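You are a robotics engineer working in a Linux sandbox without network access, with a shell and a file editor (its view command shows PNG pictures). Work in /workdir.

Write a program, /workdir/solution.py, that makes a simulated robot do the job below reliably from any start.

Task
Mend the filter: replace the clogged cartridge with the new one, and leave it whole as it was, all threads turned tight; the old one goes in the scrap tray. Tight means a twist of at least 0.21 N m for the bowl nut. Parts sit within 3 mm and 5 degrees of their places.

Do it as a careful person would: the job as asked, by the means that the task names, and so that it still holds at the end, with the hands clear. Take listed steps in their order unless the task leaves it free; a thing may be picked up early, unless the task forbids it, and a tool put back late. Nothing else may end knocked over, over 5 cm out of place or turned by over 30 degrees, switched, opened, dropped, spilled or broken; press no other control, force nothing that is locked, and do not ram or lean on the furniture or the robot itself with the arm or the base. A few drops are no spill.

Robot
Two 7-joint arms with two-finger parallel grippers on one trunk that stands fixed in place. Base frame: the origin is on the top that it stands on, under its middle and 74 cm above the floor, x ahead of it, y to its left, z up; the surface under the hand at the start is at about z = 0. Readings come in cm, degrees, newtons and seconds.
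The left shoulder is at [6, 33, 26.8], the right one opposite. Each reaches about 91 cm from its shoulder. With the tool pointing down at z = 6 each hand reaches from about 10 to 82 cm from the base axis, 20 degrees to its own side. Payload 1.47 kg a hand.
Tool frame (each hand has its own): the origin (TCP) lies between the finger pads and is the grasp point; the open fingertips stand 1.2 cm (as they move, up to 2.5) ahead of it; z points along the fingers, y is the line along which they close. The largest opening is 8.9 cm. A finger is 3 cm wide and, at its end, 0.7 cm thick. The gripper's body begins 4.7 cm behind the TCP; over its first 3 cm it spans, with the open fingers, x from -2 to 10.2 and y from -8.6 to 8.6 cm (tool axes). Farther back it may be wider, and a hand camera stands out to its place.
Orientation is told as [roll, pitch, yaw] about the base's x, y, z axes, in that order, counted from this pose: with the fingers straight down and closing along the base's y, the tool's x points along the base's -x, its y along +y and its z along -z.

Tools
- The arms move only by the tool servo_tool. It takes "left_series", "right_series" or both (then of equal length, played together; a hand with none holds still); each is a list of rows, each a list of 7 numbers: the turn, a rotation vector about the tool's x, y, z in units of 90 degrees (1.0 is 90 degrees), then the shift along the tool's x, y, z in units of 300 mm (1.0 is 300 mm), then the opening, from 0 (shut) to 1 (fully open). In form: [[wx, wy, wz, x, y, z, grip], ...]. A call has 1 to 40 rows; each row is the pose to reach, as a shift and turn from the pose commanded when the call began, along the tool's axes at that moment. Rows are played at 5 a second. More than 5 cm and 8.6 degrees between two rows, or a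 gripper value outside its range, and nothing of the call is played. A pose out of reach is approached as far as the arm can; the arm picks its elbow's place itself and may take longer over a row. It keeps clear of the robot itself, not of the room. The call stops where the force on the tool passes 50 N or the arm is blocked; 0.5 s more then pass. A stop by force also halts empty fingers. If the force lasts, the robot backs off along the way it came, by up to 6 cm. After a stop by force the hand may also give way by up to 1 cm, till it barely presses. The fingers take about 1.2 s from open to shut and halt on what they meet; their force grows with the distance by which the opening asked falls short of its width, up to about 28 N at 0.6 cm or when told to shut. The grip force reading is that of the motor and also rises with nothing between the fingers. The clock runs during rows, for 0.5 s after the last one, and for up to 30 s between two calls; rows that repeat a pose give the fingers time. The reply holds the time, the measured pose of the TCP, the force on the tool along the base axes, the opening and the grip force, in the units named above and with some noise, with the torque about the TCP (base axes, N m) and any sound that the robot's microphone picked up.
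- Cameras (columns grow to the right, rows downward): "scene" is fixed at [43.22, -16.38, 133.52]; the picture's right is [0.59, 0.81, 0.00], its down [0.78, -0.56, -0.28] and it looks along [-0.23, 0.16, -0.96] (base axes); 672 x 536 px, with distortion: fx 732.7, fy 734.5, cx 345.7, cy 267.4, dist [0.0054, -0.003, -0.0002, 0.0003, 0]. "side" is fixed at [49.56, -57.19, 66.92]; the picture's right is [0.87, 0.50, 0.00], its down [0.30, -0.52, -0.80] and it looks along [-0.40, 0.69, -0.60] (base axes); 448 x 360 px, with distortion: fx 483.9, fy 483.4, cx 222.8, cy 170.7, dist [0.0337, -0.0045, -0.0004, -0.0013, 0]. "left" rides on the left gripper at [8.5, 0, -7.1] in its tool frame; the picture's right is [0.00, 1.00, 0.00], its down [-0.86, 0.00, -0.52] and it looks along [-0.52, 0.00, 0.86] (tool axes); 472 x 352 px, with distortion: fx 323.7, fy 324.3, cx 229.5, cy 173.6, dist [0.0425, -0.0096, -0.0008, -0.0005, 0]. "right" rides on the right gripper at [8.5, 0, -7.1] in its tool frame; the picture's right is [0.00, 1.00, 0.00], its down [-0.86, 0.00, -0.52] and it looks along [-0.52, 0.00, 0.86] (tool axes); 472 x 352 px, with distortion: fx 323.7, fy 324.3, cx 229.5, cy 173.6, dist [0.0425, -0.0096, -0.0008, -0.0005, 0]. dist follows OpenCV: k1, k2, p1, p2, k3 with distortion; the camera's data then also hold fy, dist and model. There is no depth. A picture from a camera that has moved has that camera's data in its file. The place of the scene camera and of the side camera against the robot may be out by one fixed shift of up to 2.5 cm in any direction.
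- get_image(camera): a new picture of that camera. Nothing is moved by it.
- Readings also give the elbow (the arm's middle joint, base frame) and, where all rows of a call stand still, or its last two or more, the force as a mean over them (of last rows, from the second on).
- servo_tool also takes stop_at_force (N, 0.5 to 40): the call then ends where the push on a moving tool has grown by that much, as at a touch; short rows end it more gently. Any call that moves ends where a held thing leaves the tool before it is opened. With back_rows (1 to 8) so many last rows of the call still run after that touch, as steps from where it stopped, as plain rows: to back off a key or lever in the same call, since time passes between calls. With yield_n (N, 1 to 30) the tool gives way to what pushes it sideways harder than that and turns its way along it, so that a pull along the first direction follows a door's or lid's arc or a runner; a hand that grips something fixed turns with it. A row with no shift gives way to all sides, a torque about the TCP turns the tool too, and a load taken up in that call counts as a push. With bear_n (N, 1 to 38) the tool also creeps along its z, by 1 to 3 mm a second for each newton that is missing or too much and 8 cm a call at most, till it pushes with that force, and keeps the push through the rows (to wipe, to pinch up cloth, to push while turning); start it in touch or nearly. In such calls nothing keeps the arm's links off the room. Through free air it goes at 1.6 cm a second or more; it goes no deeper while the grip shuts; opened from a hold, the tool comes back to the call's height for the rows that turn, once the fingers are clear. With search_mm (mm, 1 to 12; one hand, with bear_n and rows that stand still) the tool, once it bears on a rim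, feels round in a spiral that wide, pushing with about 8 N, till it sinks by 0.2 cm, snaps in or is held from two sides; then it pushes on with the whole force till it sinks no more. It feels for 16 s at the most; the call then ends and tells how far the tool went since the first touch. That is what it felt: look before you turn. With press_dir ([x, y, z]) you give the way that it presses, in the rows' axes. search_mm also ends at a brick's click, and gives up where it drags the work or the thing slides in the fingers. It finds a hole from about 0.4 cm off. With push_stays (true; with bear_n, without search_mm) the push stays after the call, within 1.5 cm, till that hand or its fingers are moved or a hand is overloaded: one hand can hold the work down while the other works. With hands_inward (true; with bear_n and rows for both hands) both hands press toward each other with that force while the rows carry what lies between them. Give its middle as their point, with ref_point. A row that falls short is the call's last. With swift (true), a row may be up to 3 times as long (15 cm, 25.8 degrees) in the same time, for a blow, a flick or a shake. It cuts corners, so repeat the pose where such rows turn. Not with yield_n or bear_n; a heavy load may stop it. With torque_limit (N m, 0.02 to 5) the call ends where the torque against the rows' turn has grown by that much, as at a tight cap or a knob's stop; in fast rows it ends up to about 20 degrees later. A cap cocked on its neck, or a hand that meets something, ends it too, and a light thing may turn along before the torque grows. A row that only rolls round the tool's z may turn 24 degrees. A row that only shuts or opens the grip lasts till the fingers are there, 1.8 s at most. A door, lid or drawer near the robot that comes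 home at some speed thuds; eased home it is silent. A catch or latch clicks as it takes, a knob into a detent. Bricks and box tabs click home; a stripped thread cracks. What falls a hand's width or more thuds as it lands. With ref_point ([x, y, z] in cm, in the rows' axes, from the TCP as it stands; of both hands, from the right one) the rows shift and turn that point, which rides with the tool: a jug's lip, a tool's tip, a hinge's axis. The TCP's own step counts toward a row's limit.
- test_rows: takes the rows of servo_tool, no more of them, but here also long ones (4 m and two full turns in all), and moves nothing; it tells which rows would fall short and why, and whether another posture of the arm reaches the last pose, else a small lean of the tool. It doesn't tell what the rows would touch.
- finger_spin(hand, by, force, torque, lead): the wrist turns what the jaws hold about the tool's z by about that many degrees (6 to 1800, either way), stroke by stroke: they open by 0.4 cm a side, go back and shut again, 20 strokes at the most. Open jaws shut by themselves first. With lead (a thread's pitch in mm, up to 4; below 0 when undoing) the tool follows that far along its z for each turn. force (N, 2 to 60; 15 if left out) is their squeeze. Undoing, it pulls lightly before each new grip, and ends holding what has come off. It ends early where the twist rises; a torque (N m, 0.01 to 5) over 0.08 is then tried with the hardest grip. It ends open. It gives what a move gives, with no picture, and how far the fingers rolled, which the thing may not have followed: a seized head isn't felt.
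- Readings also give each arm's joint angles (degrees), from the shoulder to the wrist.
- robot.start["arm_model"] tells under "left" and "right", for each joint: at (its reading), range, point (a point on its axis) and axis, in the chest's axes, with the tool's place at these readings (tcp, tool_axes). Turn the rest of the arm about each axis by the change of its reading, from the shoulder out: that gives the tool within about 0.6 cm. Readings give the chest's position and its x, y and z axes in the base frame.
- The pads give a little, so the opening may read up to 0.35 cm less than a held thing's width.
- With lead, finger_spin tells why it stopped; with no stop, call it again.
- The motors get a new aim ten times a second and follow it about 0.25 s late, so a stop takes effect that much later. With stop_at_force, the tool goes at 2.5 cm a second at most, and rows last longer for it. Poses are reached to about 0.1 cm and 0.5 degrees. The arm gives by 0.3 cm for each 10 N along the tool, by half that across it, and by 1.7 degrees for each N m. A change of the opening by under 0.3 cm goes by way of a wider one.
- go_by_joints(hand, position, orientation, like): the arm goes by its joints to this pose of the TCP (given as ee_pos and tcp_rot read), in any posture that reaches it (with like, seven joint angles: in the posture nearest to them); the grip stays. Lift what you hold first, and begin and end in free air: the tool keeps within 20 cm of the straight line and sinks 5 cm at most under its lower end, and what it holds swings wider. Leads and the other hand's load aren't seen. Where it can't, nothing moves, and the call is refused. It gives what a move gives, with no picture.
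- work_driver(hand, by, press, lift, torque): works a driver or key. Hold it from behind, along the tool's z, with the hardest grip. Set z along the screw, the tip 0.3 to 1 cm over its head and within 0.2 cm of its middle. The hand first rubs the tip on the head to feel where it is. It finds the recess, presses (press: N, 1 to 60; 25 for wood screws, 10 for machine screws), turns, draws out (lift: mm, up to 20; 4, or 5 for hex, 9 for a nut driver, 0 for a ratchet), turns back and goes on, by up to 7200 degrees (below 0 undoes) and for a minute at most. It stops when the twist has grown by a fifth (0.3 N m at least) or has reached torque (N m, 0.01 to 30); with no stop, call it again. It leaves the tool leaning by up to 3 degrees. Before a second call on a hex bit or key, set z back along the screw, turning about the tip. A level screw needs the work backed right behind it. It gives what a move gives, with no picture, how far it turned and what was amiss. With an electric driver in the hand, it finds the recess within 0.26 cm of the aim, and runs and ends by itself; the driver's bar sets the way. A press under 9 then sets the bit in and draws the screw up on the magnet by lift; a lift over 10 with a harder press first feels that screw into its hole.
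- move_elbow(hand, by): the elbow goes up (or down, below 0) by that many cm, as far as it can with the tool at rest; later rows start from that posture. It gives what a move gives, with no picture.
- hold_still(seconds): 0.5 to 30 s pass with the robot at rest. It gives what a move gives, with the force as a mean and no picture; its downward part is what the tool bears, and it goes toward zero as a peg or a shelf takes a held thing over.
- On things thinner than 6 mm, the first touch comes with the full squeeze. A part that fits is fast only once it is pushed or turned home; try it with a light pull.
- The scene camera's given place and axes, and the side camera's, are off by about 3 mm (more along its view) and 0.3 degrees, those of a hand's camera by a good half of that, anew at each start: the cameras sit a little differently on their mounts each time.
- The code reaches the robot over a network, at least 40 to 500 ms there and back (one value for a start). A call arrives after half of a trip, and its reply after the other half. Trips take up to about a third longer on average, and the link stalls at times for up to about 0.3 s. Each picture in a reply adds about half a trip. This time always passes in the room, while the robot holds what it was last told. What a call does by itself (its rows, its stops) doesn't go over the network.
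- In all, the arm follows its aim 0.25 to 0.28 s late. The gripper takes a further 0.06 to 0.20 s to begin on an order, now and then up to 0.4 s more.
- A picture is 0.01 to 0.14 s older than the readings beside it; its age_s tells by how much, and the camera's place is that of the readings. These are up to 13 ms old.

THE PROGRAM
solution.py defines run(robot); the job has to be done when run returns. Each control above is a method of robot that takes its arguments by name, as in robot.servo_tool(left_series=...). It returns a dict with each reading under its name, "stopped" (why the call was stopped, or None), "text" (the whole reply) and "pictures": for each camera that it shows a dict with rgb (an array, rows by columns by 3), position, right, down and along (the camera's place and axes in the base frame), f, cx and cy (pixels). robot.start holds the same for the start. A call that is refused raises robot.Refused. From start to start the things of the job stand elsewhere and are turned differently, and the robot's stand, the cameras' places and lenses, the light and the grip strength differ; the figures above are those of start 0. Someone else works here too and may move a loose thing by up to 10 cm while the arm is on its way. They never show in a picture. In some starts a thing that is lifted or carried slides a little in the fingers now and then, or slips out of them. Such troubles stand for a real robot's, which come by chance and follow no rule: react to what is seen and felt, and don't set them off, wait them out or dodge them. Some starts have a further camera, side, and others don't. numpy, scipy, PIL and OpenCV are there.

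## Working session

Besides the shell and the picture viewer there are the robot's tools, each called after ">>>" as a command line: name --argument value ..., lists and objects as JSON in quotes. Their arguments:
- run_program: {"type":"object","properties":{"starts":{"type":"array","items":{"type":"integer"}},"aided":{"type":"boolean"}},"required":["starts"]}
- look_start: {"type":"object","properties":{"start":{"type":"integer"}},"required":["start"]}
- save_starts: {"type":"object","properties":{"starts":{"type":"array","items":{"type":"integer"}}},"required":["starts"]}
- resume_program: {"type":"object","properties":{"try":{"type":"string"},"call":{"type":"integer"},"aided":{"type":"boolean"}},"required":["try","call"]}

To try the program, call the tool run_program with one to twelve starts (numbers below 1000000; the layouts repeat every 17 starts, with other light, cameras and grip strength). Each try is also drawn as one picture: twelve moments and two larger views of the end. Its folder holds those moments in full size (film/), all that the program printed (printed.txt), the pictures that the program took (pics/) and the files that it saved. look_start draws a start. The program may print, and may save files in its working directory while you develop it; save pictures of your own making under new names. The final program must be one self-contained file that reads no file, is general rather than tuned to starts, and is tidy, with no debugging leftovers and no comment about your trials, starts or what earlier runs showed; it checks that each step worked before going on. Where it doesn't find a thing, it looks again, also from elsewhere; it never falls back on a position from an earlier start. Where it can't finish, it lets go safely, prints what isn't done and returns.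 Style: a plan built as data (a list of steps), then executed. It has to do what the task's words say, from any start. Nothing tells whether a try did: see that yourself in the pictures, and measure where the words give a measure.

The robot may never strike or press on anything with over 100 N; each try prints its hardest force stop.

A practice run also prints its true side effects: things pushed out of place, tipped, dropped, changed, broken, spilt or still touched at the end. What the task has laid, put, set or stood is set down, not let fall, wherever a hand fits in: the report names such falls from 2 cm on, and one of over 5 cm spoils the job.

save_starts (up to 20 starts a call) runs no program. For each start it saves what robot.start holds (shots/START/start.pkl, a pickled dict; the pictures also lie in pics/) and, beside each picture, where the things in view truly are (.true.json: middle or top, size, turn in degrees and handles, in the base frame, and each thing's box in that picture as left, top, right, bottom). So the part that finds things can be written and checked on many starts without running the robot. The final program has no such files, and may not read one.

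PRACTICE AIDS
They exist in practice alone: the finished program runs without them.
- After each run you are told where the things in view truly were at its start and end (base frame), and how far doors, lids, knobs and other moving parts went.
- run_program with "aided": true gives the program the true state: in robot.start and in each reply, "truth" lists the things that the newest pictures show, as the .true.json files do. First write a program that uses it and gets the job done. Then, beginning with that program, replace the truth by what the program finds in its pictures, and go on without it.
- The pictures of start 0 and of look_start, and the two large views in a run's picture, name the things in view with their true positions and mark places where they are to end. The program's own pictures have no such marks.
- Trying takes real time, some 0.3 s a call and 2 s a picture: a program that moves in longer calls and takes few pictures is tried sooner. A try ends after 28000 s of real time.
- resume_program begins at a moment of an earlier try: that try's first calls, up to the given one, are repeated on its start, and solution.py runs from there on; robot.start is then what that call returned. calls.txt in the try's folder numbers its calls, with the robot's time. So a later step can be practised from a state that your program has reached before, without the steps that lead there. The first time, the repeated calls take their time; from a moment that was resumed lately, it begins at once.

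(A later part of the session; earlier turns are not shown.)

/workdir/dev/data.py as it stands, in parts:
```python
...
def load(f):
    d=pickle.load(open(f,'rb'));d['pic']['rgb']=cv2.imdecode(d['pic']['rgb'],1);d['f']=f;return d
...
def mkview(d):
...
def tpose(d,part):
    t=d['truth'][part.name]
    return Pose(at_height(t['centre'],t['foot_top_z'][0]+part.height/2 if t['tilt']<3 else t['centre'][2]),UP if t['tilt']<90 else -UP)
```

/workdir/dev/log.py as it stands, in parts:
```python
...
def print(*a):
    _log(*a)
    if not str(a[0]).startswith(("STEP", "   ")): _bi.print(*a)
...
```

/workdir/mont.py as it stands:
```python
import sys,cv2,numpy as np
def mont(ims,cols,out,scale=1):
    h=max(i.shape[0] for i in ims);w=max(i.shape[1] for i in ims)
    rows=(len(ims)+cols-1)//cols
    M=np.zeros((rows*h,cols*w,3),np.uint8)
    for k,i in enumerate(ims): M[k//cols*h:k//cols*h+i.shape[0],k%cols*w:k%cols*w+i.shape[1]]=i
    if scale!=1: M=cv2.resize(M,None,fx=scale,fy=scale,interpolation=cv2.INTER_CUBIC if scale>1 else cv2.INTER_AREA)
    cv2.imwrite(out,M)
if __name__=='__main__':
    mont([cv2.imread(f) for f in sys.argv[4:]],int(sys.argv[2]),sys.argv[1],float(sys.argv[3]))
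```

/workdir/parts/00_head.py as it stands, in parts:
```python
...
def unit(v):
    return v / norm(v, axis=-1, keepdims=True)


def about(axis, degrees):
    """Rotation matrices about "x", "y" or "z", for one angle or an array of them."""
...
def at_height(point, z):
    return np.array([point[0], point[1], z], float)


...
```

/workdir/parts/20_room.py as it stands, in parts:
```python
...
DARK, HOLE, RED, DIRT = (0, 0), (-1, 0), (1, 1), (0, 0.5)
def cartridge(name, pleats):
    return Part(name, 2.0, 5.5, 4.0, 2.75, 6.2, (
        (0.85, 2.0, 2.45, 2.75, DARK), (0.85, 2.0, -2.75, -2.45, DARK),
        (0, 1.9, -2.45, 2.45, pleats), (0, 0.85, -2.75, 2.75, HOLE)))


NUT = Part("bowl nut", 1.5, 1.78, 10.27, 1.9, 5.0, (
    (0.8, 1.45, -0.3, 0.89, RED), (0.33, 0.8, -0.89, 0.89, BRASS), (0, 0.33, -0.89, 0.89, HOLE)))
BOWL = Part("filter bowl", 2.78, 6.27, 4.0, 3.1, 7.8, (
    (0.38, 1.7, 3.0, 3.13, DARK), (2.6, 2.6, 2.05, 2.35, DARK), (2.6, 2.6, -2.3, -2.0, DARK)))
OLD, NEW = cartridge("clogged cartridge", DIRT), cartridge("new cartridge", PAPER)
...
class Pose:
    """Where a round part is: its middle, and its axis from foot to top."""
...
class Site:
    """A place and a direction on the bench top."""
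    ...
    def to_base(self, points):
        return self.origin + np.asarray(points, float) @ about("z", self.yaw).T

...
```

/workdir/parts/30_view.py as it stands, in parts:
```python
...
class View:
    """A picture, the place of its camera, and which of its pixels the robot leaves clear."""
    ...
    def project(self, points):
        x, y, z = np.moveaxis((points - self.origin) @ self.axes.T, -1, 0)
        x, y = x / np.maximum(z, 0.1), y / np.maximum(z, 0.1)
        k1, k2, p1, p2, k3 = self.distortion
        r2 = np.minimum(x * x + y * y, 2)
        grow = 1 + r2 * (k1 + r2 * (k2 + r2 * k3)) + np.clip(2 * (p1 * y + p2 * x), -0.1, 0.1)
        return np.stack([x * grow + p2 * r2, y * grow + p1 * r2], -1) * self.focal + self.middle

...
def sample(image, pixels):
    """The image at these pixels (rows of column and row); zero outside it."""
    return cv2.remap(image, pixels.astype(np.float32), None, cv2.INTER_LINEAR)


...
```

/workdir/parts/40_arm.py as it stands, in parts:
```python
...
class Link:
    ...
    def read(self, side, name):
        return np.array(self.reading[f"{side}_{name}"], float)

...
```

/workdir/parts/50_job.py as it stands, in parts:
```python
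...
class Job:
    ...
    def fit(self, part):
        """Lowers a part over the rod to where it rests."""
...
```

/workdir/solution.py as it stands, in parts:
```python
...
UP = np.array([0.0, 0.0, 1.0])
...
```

View /workdir/v/a.png

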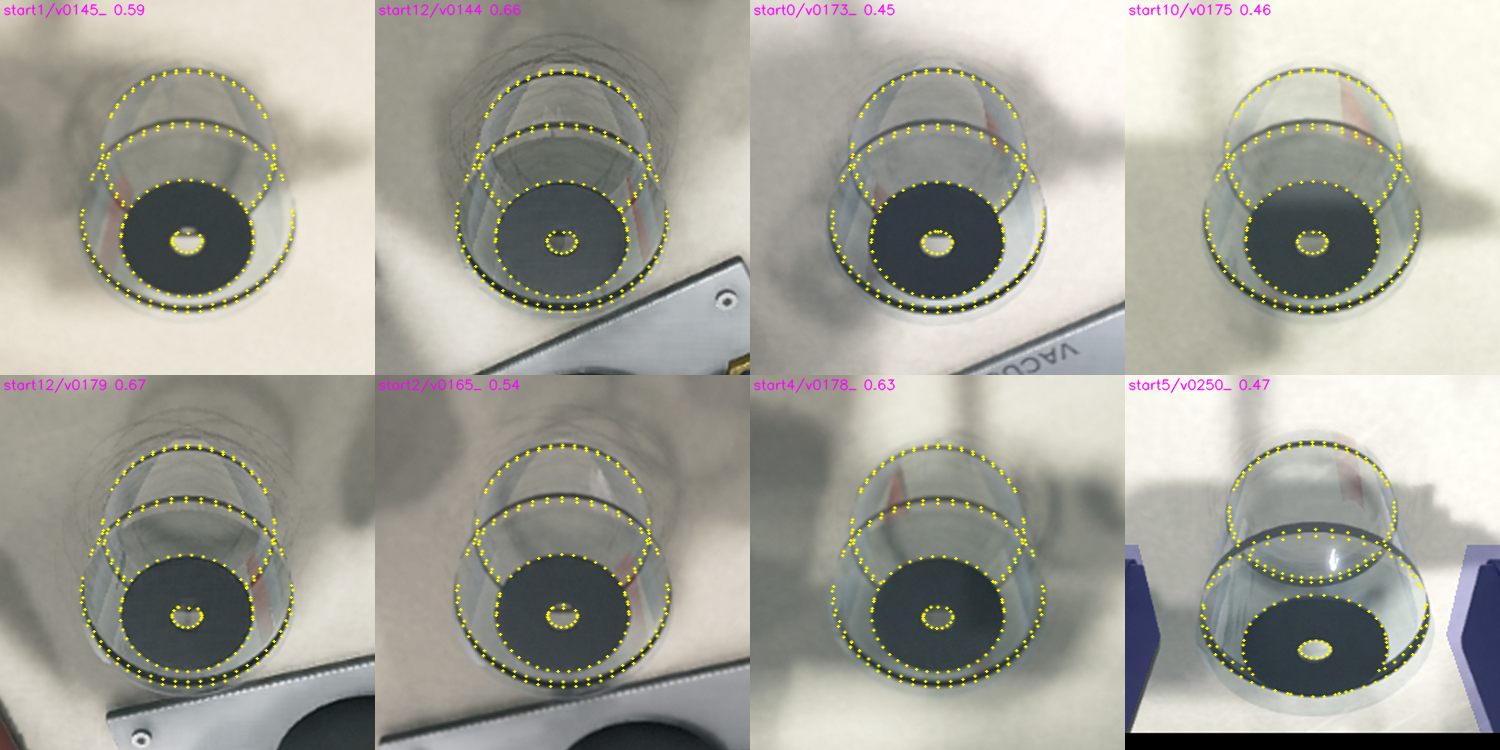

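```bash
cd /workdir && python3 dev/dims.py BOWL .15 "((0.39,1.7,3.05,3.13,DARK),(2.82,2.82,1.98,2.3,DARK),(2.82,2.82,-2.3,-1.98,DARK))"; cp v/a.png v/b.png; python3 dev/dims.py NEW .15;  cp v/a.png v/c.png; python3 dev/dims.py NUT .15 "((0.8, 1.35, 0.6, 0.89, RED),(0.8, 1.45, -0.3, 0.75, RED), (0.33, 0.8, -0.89, 0.89, BRASS), (0, 0.33, -0.89, 0.89, HOLE))"; python3 mont.py v/m.png 1 0.8 v/b.png v/c.png v/a.png
```

```text
38
quality 0.697690817754605 0.3560857922115769
(0.39, 3.05) -> [0.39 3.07] 372 strength 0.99 mad 0.015
(0.39, 3.13) -> [0.38 3.12] 279 strength 0.97 mad 0.014
(1.7, 3.05) -> [1.7  3.06] 712 strength 1.0 mad 0.016
(1.7, 3.13) -> [1.7  3.12] 824 strength 0.95 mad 0.02
(2.82, -2.3) -> [ 2.83 -2.33] 1361 strength 0.89 mad 0.024
(2.82, -1.98) -> [ 2.83 -1.88] 1398 strength 0.91 mad 0.029
(2.82, 1.98) -> [2.83 1.95] 1583 strength 0.94 mad 0.022
(2.82, 2.3) -> [2.82 2.32] 1693 strength 0.93 mad 0.023
34
quality 0.6965488936541546 0.3541007175389896
(0.85, 2.45) -> [0.85 2.38] 44 strength 0.97 mad 0.014
(0.85, 2.75) -> [0.85 2.76] 1054 strength 0.92 mad 0.011
(1.9, -2.45) -> [ 1.89 -2.32] 739 strength 0.93 mad 0.032
(2.0, -2.75) -> [ 2.02 -2.69] 791 strength 0.99 mad 0.018
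(2.0, -2.45) -> [ 2.04 -2.53] 228 strength 0.79 mad 0.02
(2.0, 2.45) -> [2.   2.38] 767 strength 0.95 mad 0.02
(2.0, 2.75) -> [2.   2.75] 988 strength 0.79 mad 0.014
38
quality 0.832862684835742 0.5184016231396054
(0.33, 0.89) -> [0.32 0.89] 836 strength 1.0 mad 0.009
(0.8, 0.6) -> [0.78 0.73] 60 strength 0.98 mad 0.013
(0.8, 0.75) -> [0.79 0.89] 143 strength 0.99 mad 0.011
(0.8, 0.89) -> [0.8 0.9] 1330 strength 0.99 mad 0.01
(1.35, 0.89) -> [1.35 0.85] 401 strength 1.0 mad 0.023
(1.45, -0.3) -> [ 1.43 -0.28] 902 strength 0.98 mad 0.029
(1.45, 0.75) -> [1.44 0.71] 955 strength 0.99 mad 0.025
```

View /workdir/v/m.png

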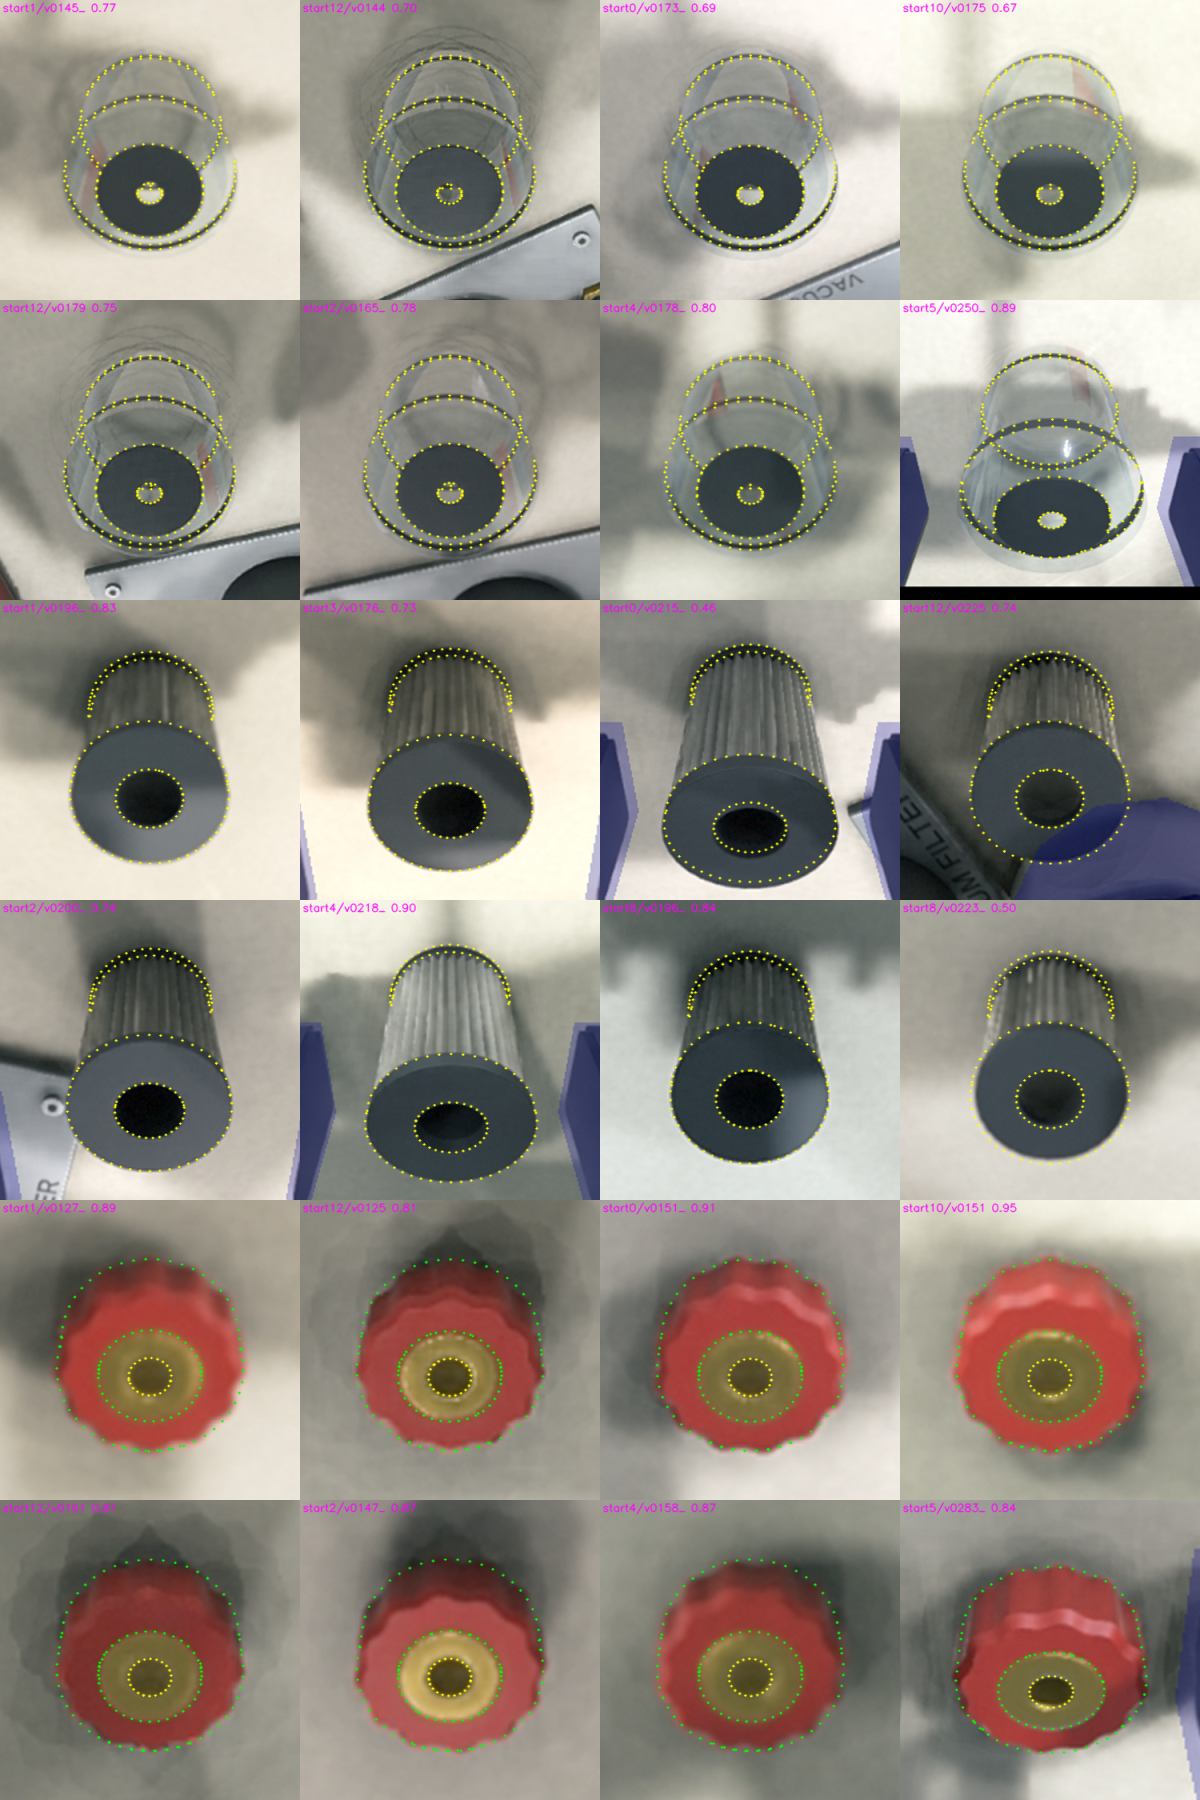

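```bash
cd /workdir && python3 - <<'E'
s=open('parts/20_room.py').read()
s=s.replace("""        (0.85, 2.0, 2.45, 2.75, DARK), (0.85, 2.0, -2.75, -2.45, DARK),
        (0, 1.9, -2.45, 2.45, pleats), (0, 0.85, -2.75, 2.75, HOLE)))""","""        (0.85, 2.0, 2.4, 2.75, DARK), (0.85, 2.0, -2.75, -2.4, DARK),
        (0, 1.9, -2.4, 2.4, pleats), (0, 0.85, -2.75, 2.75, HOLE)))""")
s=s.replace("""    (0.8, 1.45, -0.3, 0.89, RED), (0.33, 0.8, -0.89, 0.89, BRASS), (0, 0.33, -0.89, 0.89, HOLE)))""","""    (1.35, 1.44, -0.28, 0.72, RED), (0.8, 1.35, -0.28, 0.89, RED),
    (0.32, 0.8, -0.89, 0.89, BRASS), (0, 0.32, -0.89, 0.89, HOLE)))""")
s=s.replace("(0.38, 1.7, 3.0, 3.13, DARK), (2.6, 2.6, 2.05, 2.35, DARK), (2.6, 2.6, -2.3, -2.0, DARK)","(0.39, 1.7, 3.06, 3.13, DARK), (2.83, 2.83, 1.95, 2.32, DARK), (2.83, 2.83, -2.32, -1.92, DARK)")
open('parts/20_room.py','w').write(s)
E
cat > /tmp/a.py <<'E'
exec(open('dev/data.py').read())
for run in sorted(glob.glob('runs/019_*')+glob.glob('runs/020_*')):
    D=[d for d in map(load,sorted(glob.glob(run+'/v00[0-4]*.pkl'))) if 'measure_filter' in d['who']]
    if len(D)<3: continue
    g=tpose(D[0],NUT);g.centre[2]=NUT.seat+NUT.height/2;V=[mkview(d) for d in D]
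    F=[fit(v,NUT,g,[1,1,1,.1,.1],reach=.8) for v in V]
    seen=np.array([v.axes@(p.centre-v.origin) for v,(q,p) in zip(V,F)])
    def res(x):
        nut=at_height(x[6:],g.centre[2]);out=[]
        for v,s in zip(V,seen):
            e=Rotation.from_rotvec(x[3:6],degrees=True).apply(v.axes@(nut-v.origin)-x[:3])
            out+=[*(unit(e)-unit(s))*norm(s)/.01,(norm(e)-norm(s))/.08]
        return np.r_[out,x[:6]/[.2,.2,.4,.2,.2,.2]]
    s=least_squares(res,np.r_[np.zeros(6),g.centre[:2]],loss='soft_l1')
    print(run[5:],len(D),np.array([q for q,p in F]),s.x[:6],'nut err',s.x[6:]-g.centre[:2],'rms',np.sqrt((s.fun[:-6].reshape(-1,4)**2).mean(0)))
zs=set()
for f in glob.glob('shots/*/pics/*scene.true.json'):
    for t in json.load(open(f))['things']:
        if 'foot_top_z' in t: zs.add((t['name'],*t['foot_top_z'],*t['size']))
print(sorted(zs))
E
python3 /tmp/a.py
```

```text
019_start0 7 [0.89 0.87 0.87 0.86 0.85 0.87 0.82] [ 0.08 -0.03  0.33 -0.11 -0.    0.02] nut err [0.04 0.01] rms [0.72 1.03 0.16 0.71]
019_start10 7 [0.87 0.87 0.88 0.86 0.86 0.88 0.88] [ 0.12 -0.04  0.27 -0.14 -0.13 -0.02] nut err [-0.03 -0.04] rms [0.98 1.26 0.13 0.4 ]
019_start12 7 [0.89 0.   0.   0.85 0.89 0.87 0.88] [ 0.11 -0.02 -0.19  0.05 -0.1  -0.11] nut err [-0.02 -0.09] rms [7.35 1.48 0.94 1.52]
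019_start2 7 [0.9  0.86 0.83 0.8  0.89 0.85 0.85] [ 0.12  0.08  0.35  0.06 -0.    0.07] nut err [-0.   -0.02] rms [0.89 0.51 0.13 1.06]
019_start3 5 [0.84 0.55 0.   0.87 0.87] [-0.05 -0.12  0.11  0.04 -0.05  0.43] nut err [-0.01  0.  ] rms [1.41 5.4  0.67 0.73]
019_start4 7 [0.84 0.   0.61 0.8  0.88 0.85 0.82] [ 0.04  0.02  0.06 -0.09  0.02 -0.01] nut err [-0.03  0.  ] rms [1.25 1.74 0.1  0.56]
019_start5 7 [0.87 0.88 0.88 0.84 0.85 0.87 0.89] [-0.16 -0.05  0.1   0.09 -0.03  0.12] nut err [ 0.05 -0.05] rms [1.   0.82 0.18 0.81]
019_start7 7 [0.87 0.88 0.87 0.88 0.9  0.88 0.84] [ 0.12 -0.18 -0.21  0.08  0.04 -0.22] nut err [ 0.01 -0.03] rms [0.77 1.37 0.19 0.87]
019_start8 7 [0.82 0.   0.58 0.8  0.83 0.83 0.84] [ 0.01  0.04 -0.28 -0.07 -0.09 -0.09] nut err [0.04 0.01] rms [3.31 3.47 0.82 1.42]
019_start9 7 [0.88 0.89 0.9  0.83 0.81 0.   0.  ] [ 0.02 -0.04 -0.06  0.1  -0.1  -0.02] nut err [-0.02 -0.03] rms [2.46 2.09 0.34 0.54]
020_start22 7 [0.86 0.88 0.89 0.86 0.83 0.87 0.78] [-0.01  0.02  0.05  0.03 -0.05  0.22] nut err [ 0.01 -0.03] rms [2.13 0.56 0.32 1.09]
020_start23 7 [0.87 0.86 0.84 0.81 0.88 0.89 0.85] [-0.03 -0.04  0.02 -0.14 -0.03  0.07] nut err [ 0.01 -0.  ] rms [0.71 1.45 0.2  0.67]
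020_start24 7 [0.82 0.82 0.81 0.82 0.88 0.83 0.79] [ 0.04  0.02 -0.2  -0.09 -0.    0.09] nut err [ 0.01 -0.04] rms [0.83 1.06 0.18 0.94]
020_start27 7 [0.86 0.86 0.88 0.86 0.85 0.85 0.85] [ 0.01 -0.03  0.1  -0.1  -0.03  0.06] nut err [-0.05  0.05] rms [0.65 0.74 0.13 0.71]
020_start30 7 [0.9  0.88 0.85 0.84 0.86 0.9  0.85] [ 0.06  0.15 -0.38  0.03 -0.03  0.02] nut err [-0.01 -0.02] rms [2.02 0.9  0.23 0.56]
020_start32 7 [0.89 0.87 0.89 0.88 0.85 0.88 0.87] [ 0.11 -0.22  0.04  0.04 -0.13  0.08] nut err [0.07 0.02] rms [1.2  0.83 0.15 0.9 ]
020_start35 7 [0.86 0.88 0.88 0.86 0.85 0.87 0.87] [ 0.02  0.11 -0.01 -0.05 -0.06 -0.16] nut err [ 0.   -0.06] rms [0.62 0.62 0.06 0.43]
020_start36 7 [0.91 0.87 0.85 0.86 0.9  0.88 0.86] [ 0.12 -0.04  0.03  0.02 -0.03  0.29] nut err [0.04 0.  ] rms [1.29 0.58 0.18 1.12]
[('bowl nut', 10.3, 12.0, 3.0, 3.0, 1.8), ('box of nitrile gloves', 0.0, 6.6, 21.5, 12.2, 6.6), ('clogged cartridge', 4.0, 9.5, 4.0, 4.0, 5.5), ('filter bowl', 4.0, 10.3, 5.6, 5.5, 6.3), ('new cartridge', 0.0, 5.5, 4.0, 4.0, 5.5), ('scrap tray', 0.0, 3.5, 17.0, 13.0, 3.5), ('torch', 0.0, 4.4, 16.7, 4.4, 4.4), ('vacuum filter leaflet', 0.0, 26.5, 42.0, 19.3, 26.5)]
```

```bash
cd /workdir && python3 mont.py v/m.png 3 0.85 $(for s in 0 2 3 9 12 16; do ls shots/$s/pics/*scene.png; done)
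```

```text
(no output)
```

View /workdir/v/m.png

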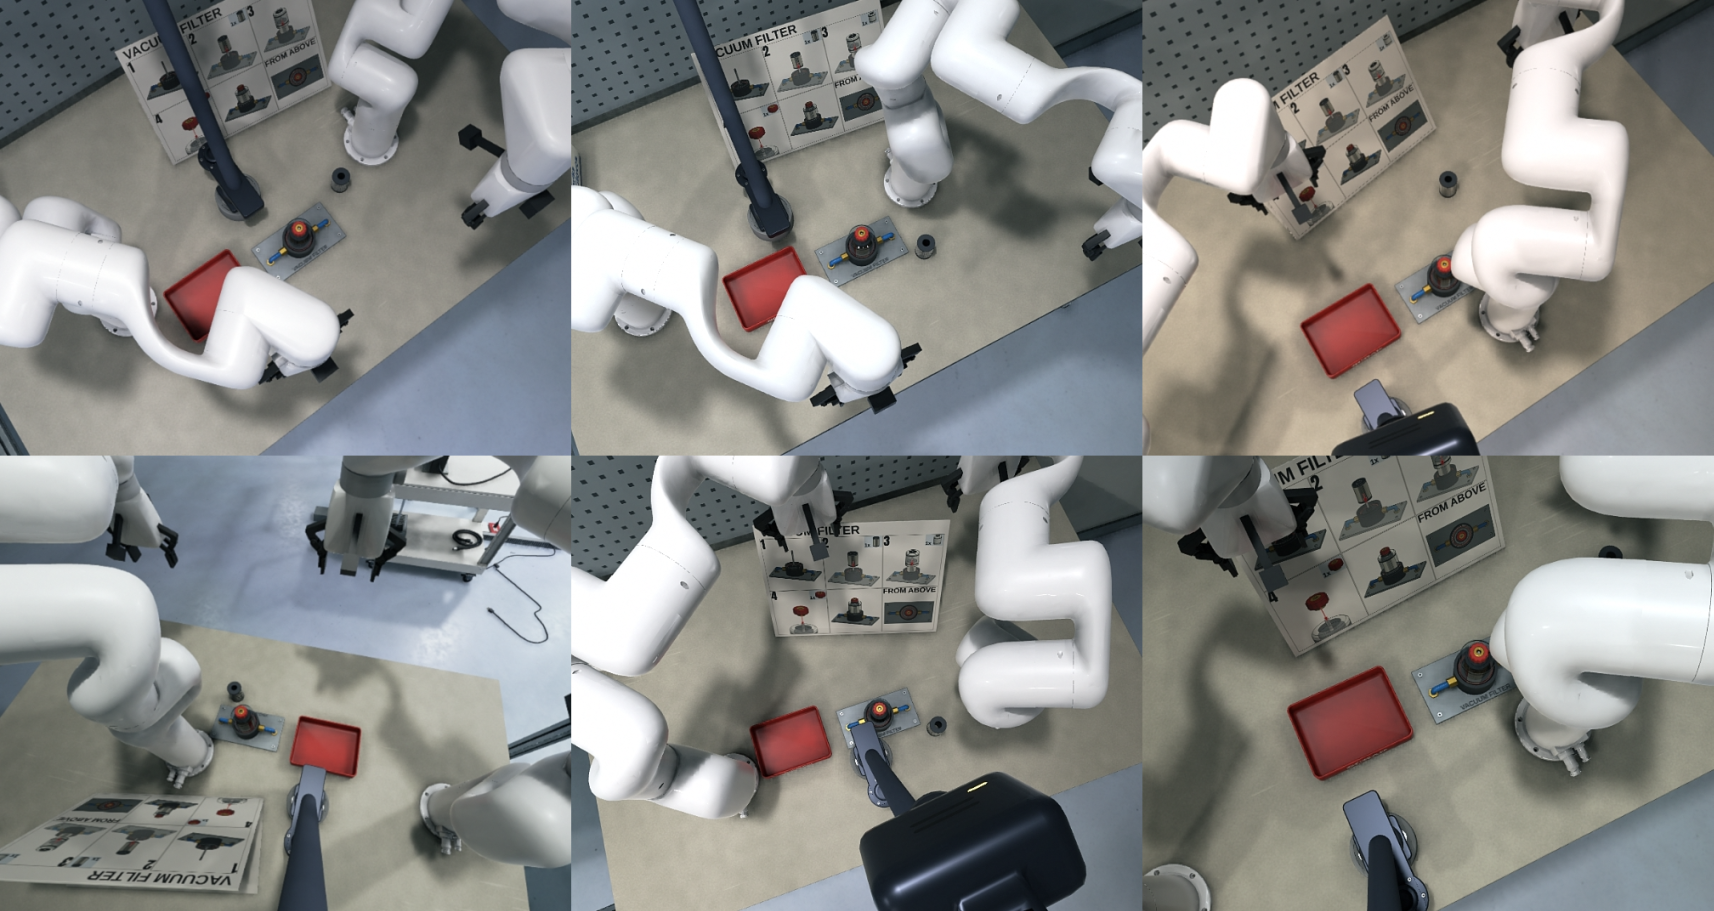

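```bash
cd /workdir && cat >> dev/data.py <<'E'

def shot(n,cam):
    s=pickle.load(open(f'shots/{n}/start.pkl','rb'))
    if cam not in s['pictures']: return None
    th={t['name']:t for f in glob.glob(f'shots/{n}/pics/*.true.json') for t in json.load(open(f))['things']}
    return dict(pic=s['pictures'][cam],camera=cam,reading=s,truth=th,who=[],f=f'{n}/{cam}')
SHOTS=sorted(map(int,os.listdir('/workdir/shots')))
E
cat > /tmp/a.py <<'E'
exec(open('dev/data.py').read())
ims=[]
for n,cam in ((0,'scene'),(0,'side'),(2,'scene'),(12,'scene'),(9,'scene'),(5,'scene'),(5,'side'),(7,'scene'),(8,'scene')):
    d=shot(n,cam)
    if not d: continue
    v=View(d['pic']);L=d['truth']['vacuum filter leaflet']
    S=Site(at_height(L['centre'], 0) - about('z', L['yaw']) @ [0, 9.65, 0], L['yaw'])
    x,s=np.meshgrid(np.arange(-25,25,.1),np.arange(34,-4,-.1));a=np.arctan2(26.5,14)
    im=sample(v.rgb,v.project(S.to_base(np.stack([x,s*np.cos(a),s*np.sin(a)],-1))))[...,::-1].astype(np.uint8).copy()
    cv2.rectangle(im,(40,43),(460,340),(0,255,0),1);ims.append(im)
mont(ims,3,'v/a.png')
for n in SHOTS:
  out=[]
  for cam in('scene','side'):
    d=shot(n,cam)
    if not d or 'bowl nut' not in d['truth']: continue
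    v=View(d['pic']);g=tpose(d,NUT)
    best=max((fit(v,NUT,Pose(g.centre+[i,j,0],UP),[1,1,.05,.1,.1],reach=1) for i in(-1.5,0,1.5) for j in (-1.5,0,1.5)),key=lambda r:r[0])
    out.append(f'{cam} {best[0]:.2f} {(best[1].centre-g.centre)[:2]}')
  print(n,*out)
E
python3 /tmp/a.py
```

```text
Traceback (most recent call last):
  File "/tmp/a.py", line 6, in <module>
    v=View(d['pic']);L=d['truth']['vacuum filter leaflet']
                       ~~~~~~~~~~^^^^^^^^^^^^^^^^^^^^^^^^^
KeyError: 'vacuum filter leaflet'
```

View /workdir/v/a.png

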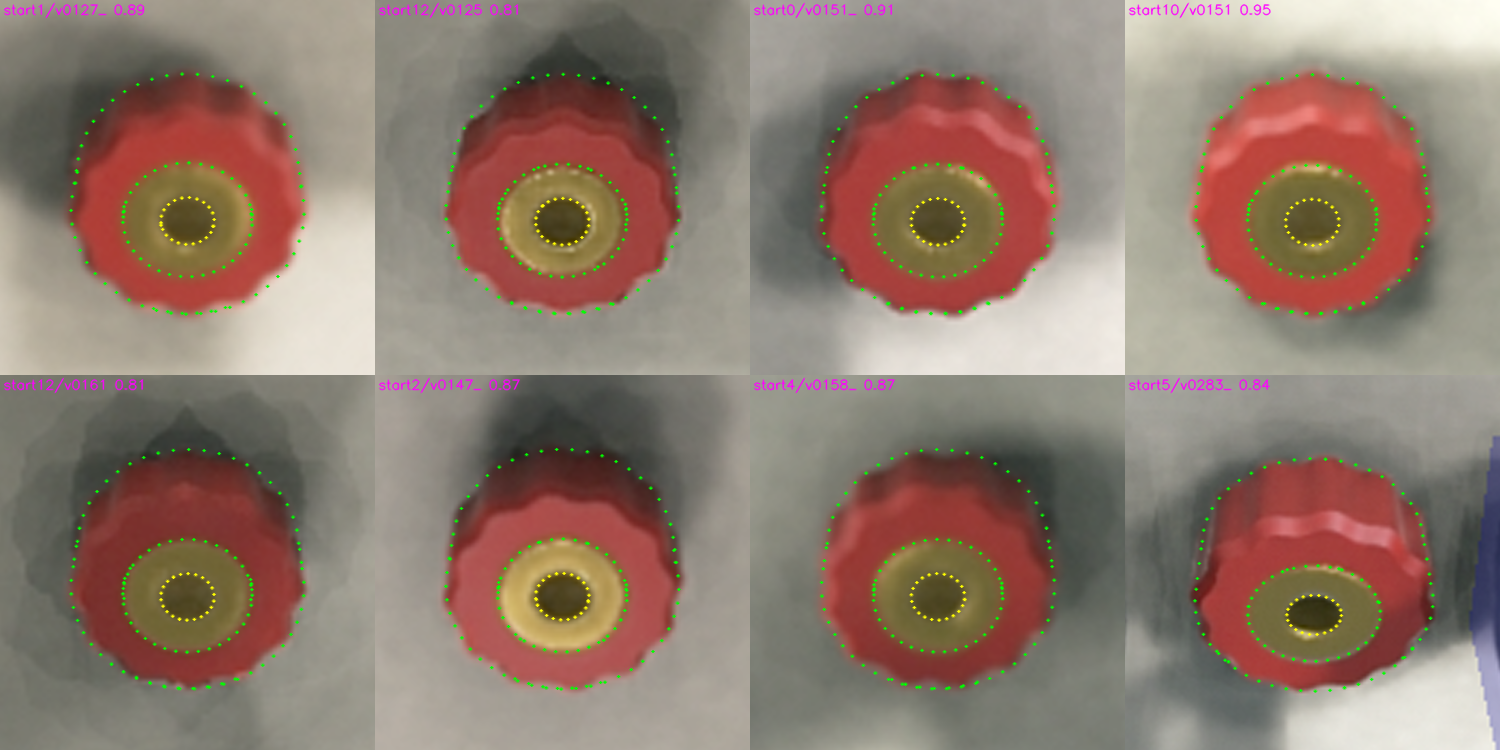

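```bash
cd /workdir && sed -i "s/^    if not d: continue/    if not d or 'vacuum filter leaflet' not in d['truth']: continue/" /tmp/a.py && python3 /tmp/a.py
```

```text
0 scene 0.96 [-0.92  0.27] side 0.90 [-1.13  1.  ]
1 scene 0.95 [-1.03  0.18] side 0.80 [-1.64  0.32]
2 scene 0.93 [-1.71 -0.23] side 0.83 [-0.9  0.1]
3 scene 0.90 [0.95 0.49] side 0.76 [0.4  0.19]
4 scene 0.94 [ 0.28 -0.44] side 0.76 [1.05 0.35]
5 scene 0.95 [0.62 0.97] side 0.81 [0.21 0.88]
6 scene 0.97 [-0.3  -1.18] side 0.74 [-0.49 -1.13]
7 scene 0.96 [-1.05  0.7 ] side 0.86 [-1.14 -0.08]
8 scene 0.92 [-0.69 -0.82] side 0.77 [-0.46  1.17]
9 scene 0.88 [-1.29 -0.01] side 0.83 [-1.4  0.4]
10 scene 0.94 [ 1.07 -0.45] side 0.93 [0.97 0.52]
11 scene 0.94 [0.32 0.54] side 0.79 [0.35 2.1 ]
12 scene 0.92 [0.19 0.62] side 0.78 [0.29 1.29]
13 scene 0.97 [-0.6  -0.42] side 0.73 [-1.5  -0.62]
14 scene 0.83 [-1.57 -0.86] side 0.89 [-0.31 -1.45]
15 scene 0.97 [-0.92  0.91] side 0.73 [-0.12 -0.22]
16 scene 0.92 [ 0.65 -0.98] side 0.77 [ 1.09 -0.45]
17 scene 0.96 [-1.18 -0.74] side 0.80 [-1.11 -1.1 ]
19 scene 0.95 [-0.93 -0.11] side 0.87 [-1.07 -0.87]
20 scene 0.96 [ 1.02 -0.33] side 0.75 [ 1.22 -0.69]
21 scene 0.97 [-0.03 -1.66] side 0.85 [-0.31 -0.81]
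22 scene 0.96 [0.05 0.58] side 0.73 [0.67 0.95]
23 scene 0.90 [-0.42 -1.85] side 0.87 [ 0.48 -1.91]
24 scene 0.97 [-0.99 -0.67] side 0.95 [-0.47 -1.02]
25 scene 0.91 [ 1.61 -0.22] side 0.79 [1.17 0.4 ]
26 scene 0.86 [1.26 0.63] side 0.84 [ 1.23 -0.12]
27 scene 0.94 [-0.68 -1.93] side 0.82 [-0.53 -0.92]
28 scene 0.92 [-0.52  0.85] side 0.76 [-0.41  1.16]
29 scene 0.90 [-1.05 -0.23] side 0.76 [-1.1   0.46]
30 scene 0.92 [ 0.62 -0.2 ] side 0.85 [ 1.12 -0.35]
31 scene 0.95 [ 1.15 -0.46] side 0.88 [ 1.01 -0.39]
32 scene 0.96 [-1.09  0.65] side 0.80 [-1.75  0.22]
33 scene 0.97 [0.63 0.13] side 0.83 [0.8  0.93]
1003 scene 0.96 [-0.17  1.1 ] side 0.89 [0.28 0.99]
1009 scene 0.93 [-0.04 -0.69] side 0.76 [-0.37 -1.12]
1015 scene 0.95 [1.47 0.26] side 0.77 [1.42 0.09]
```

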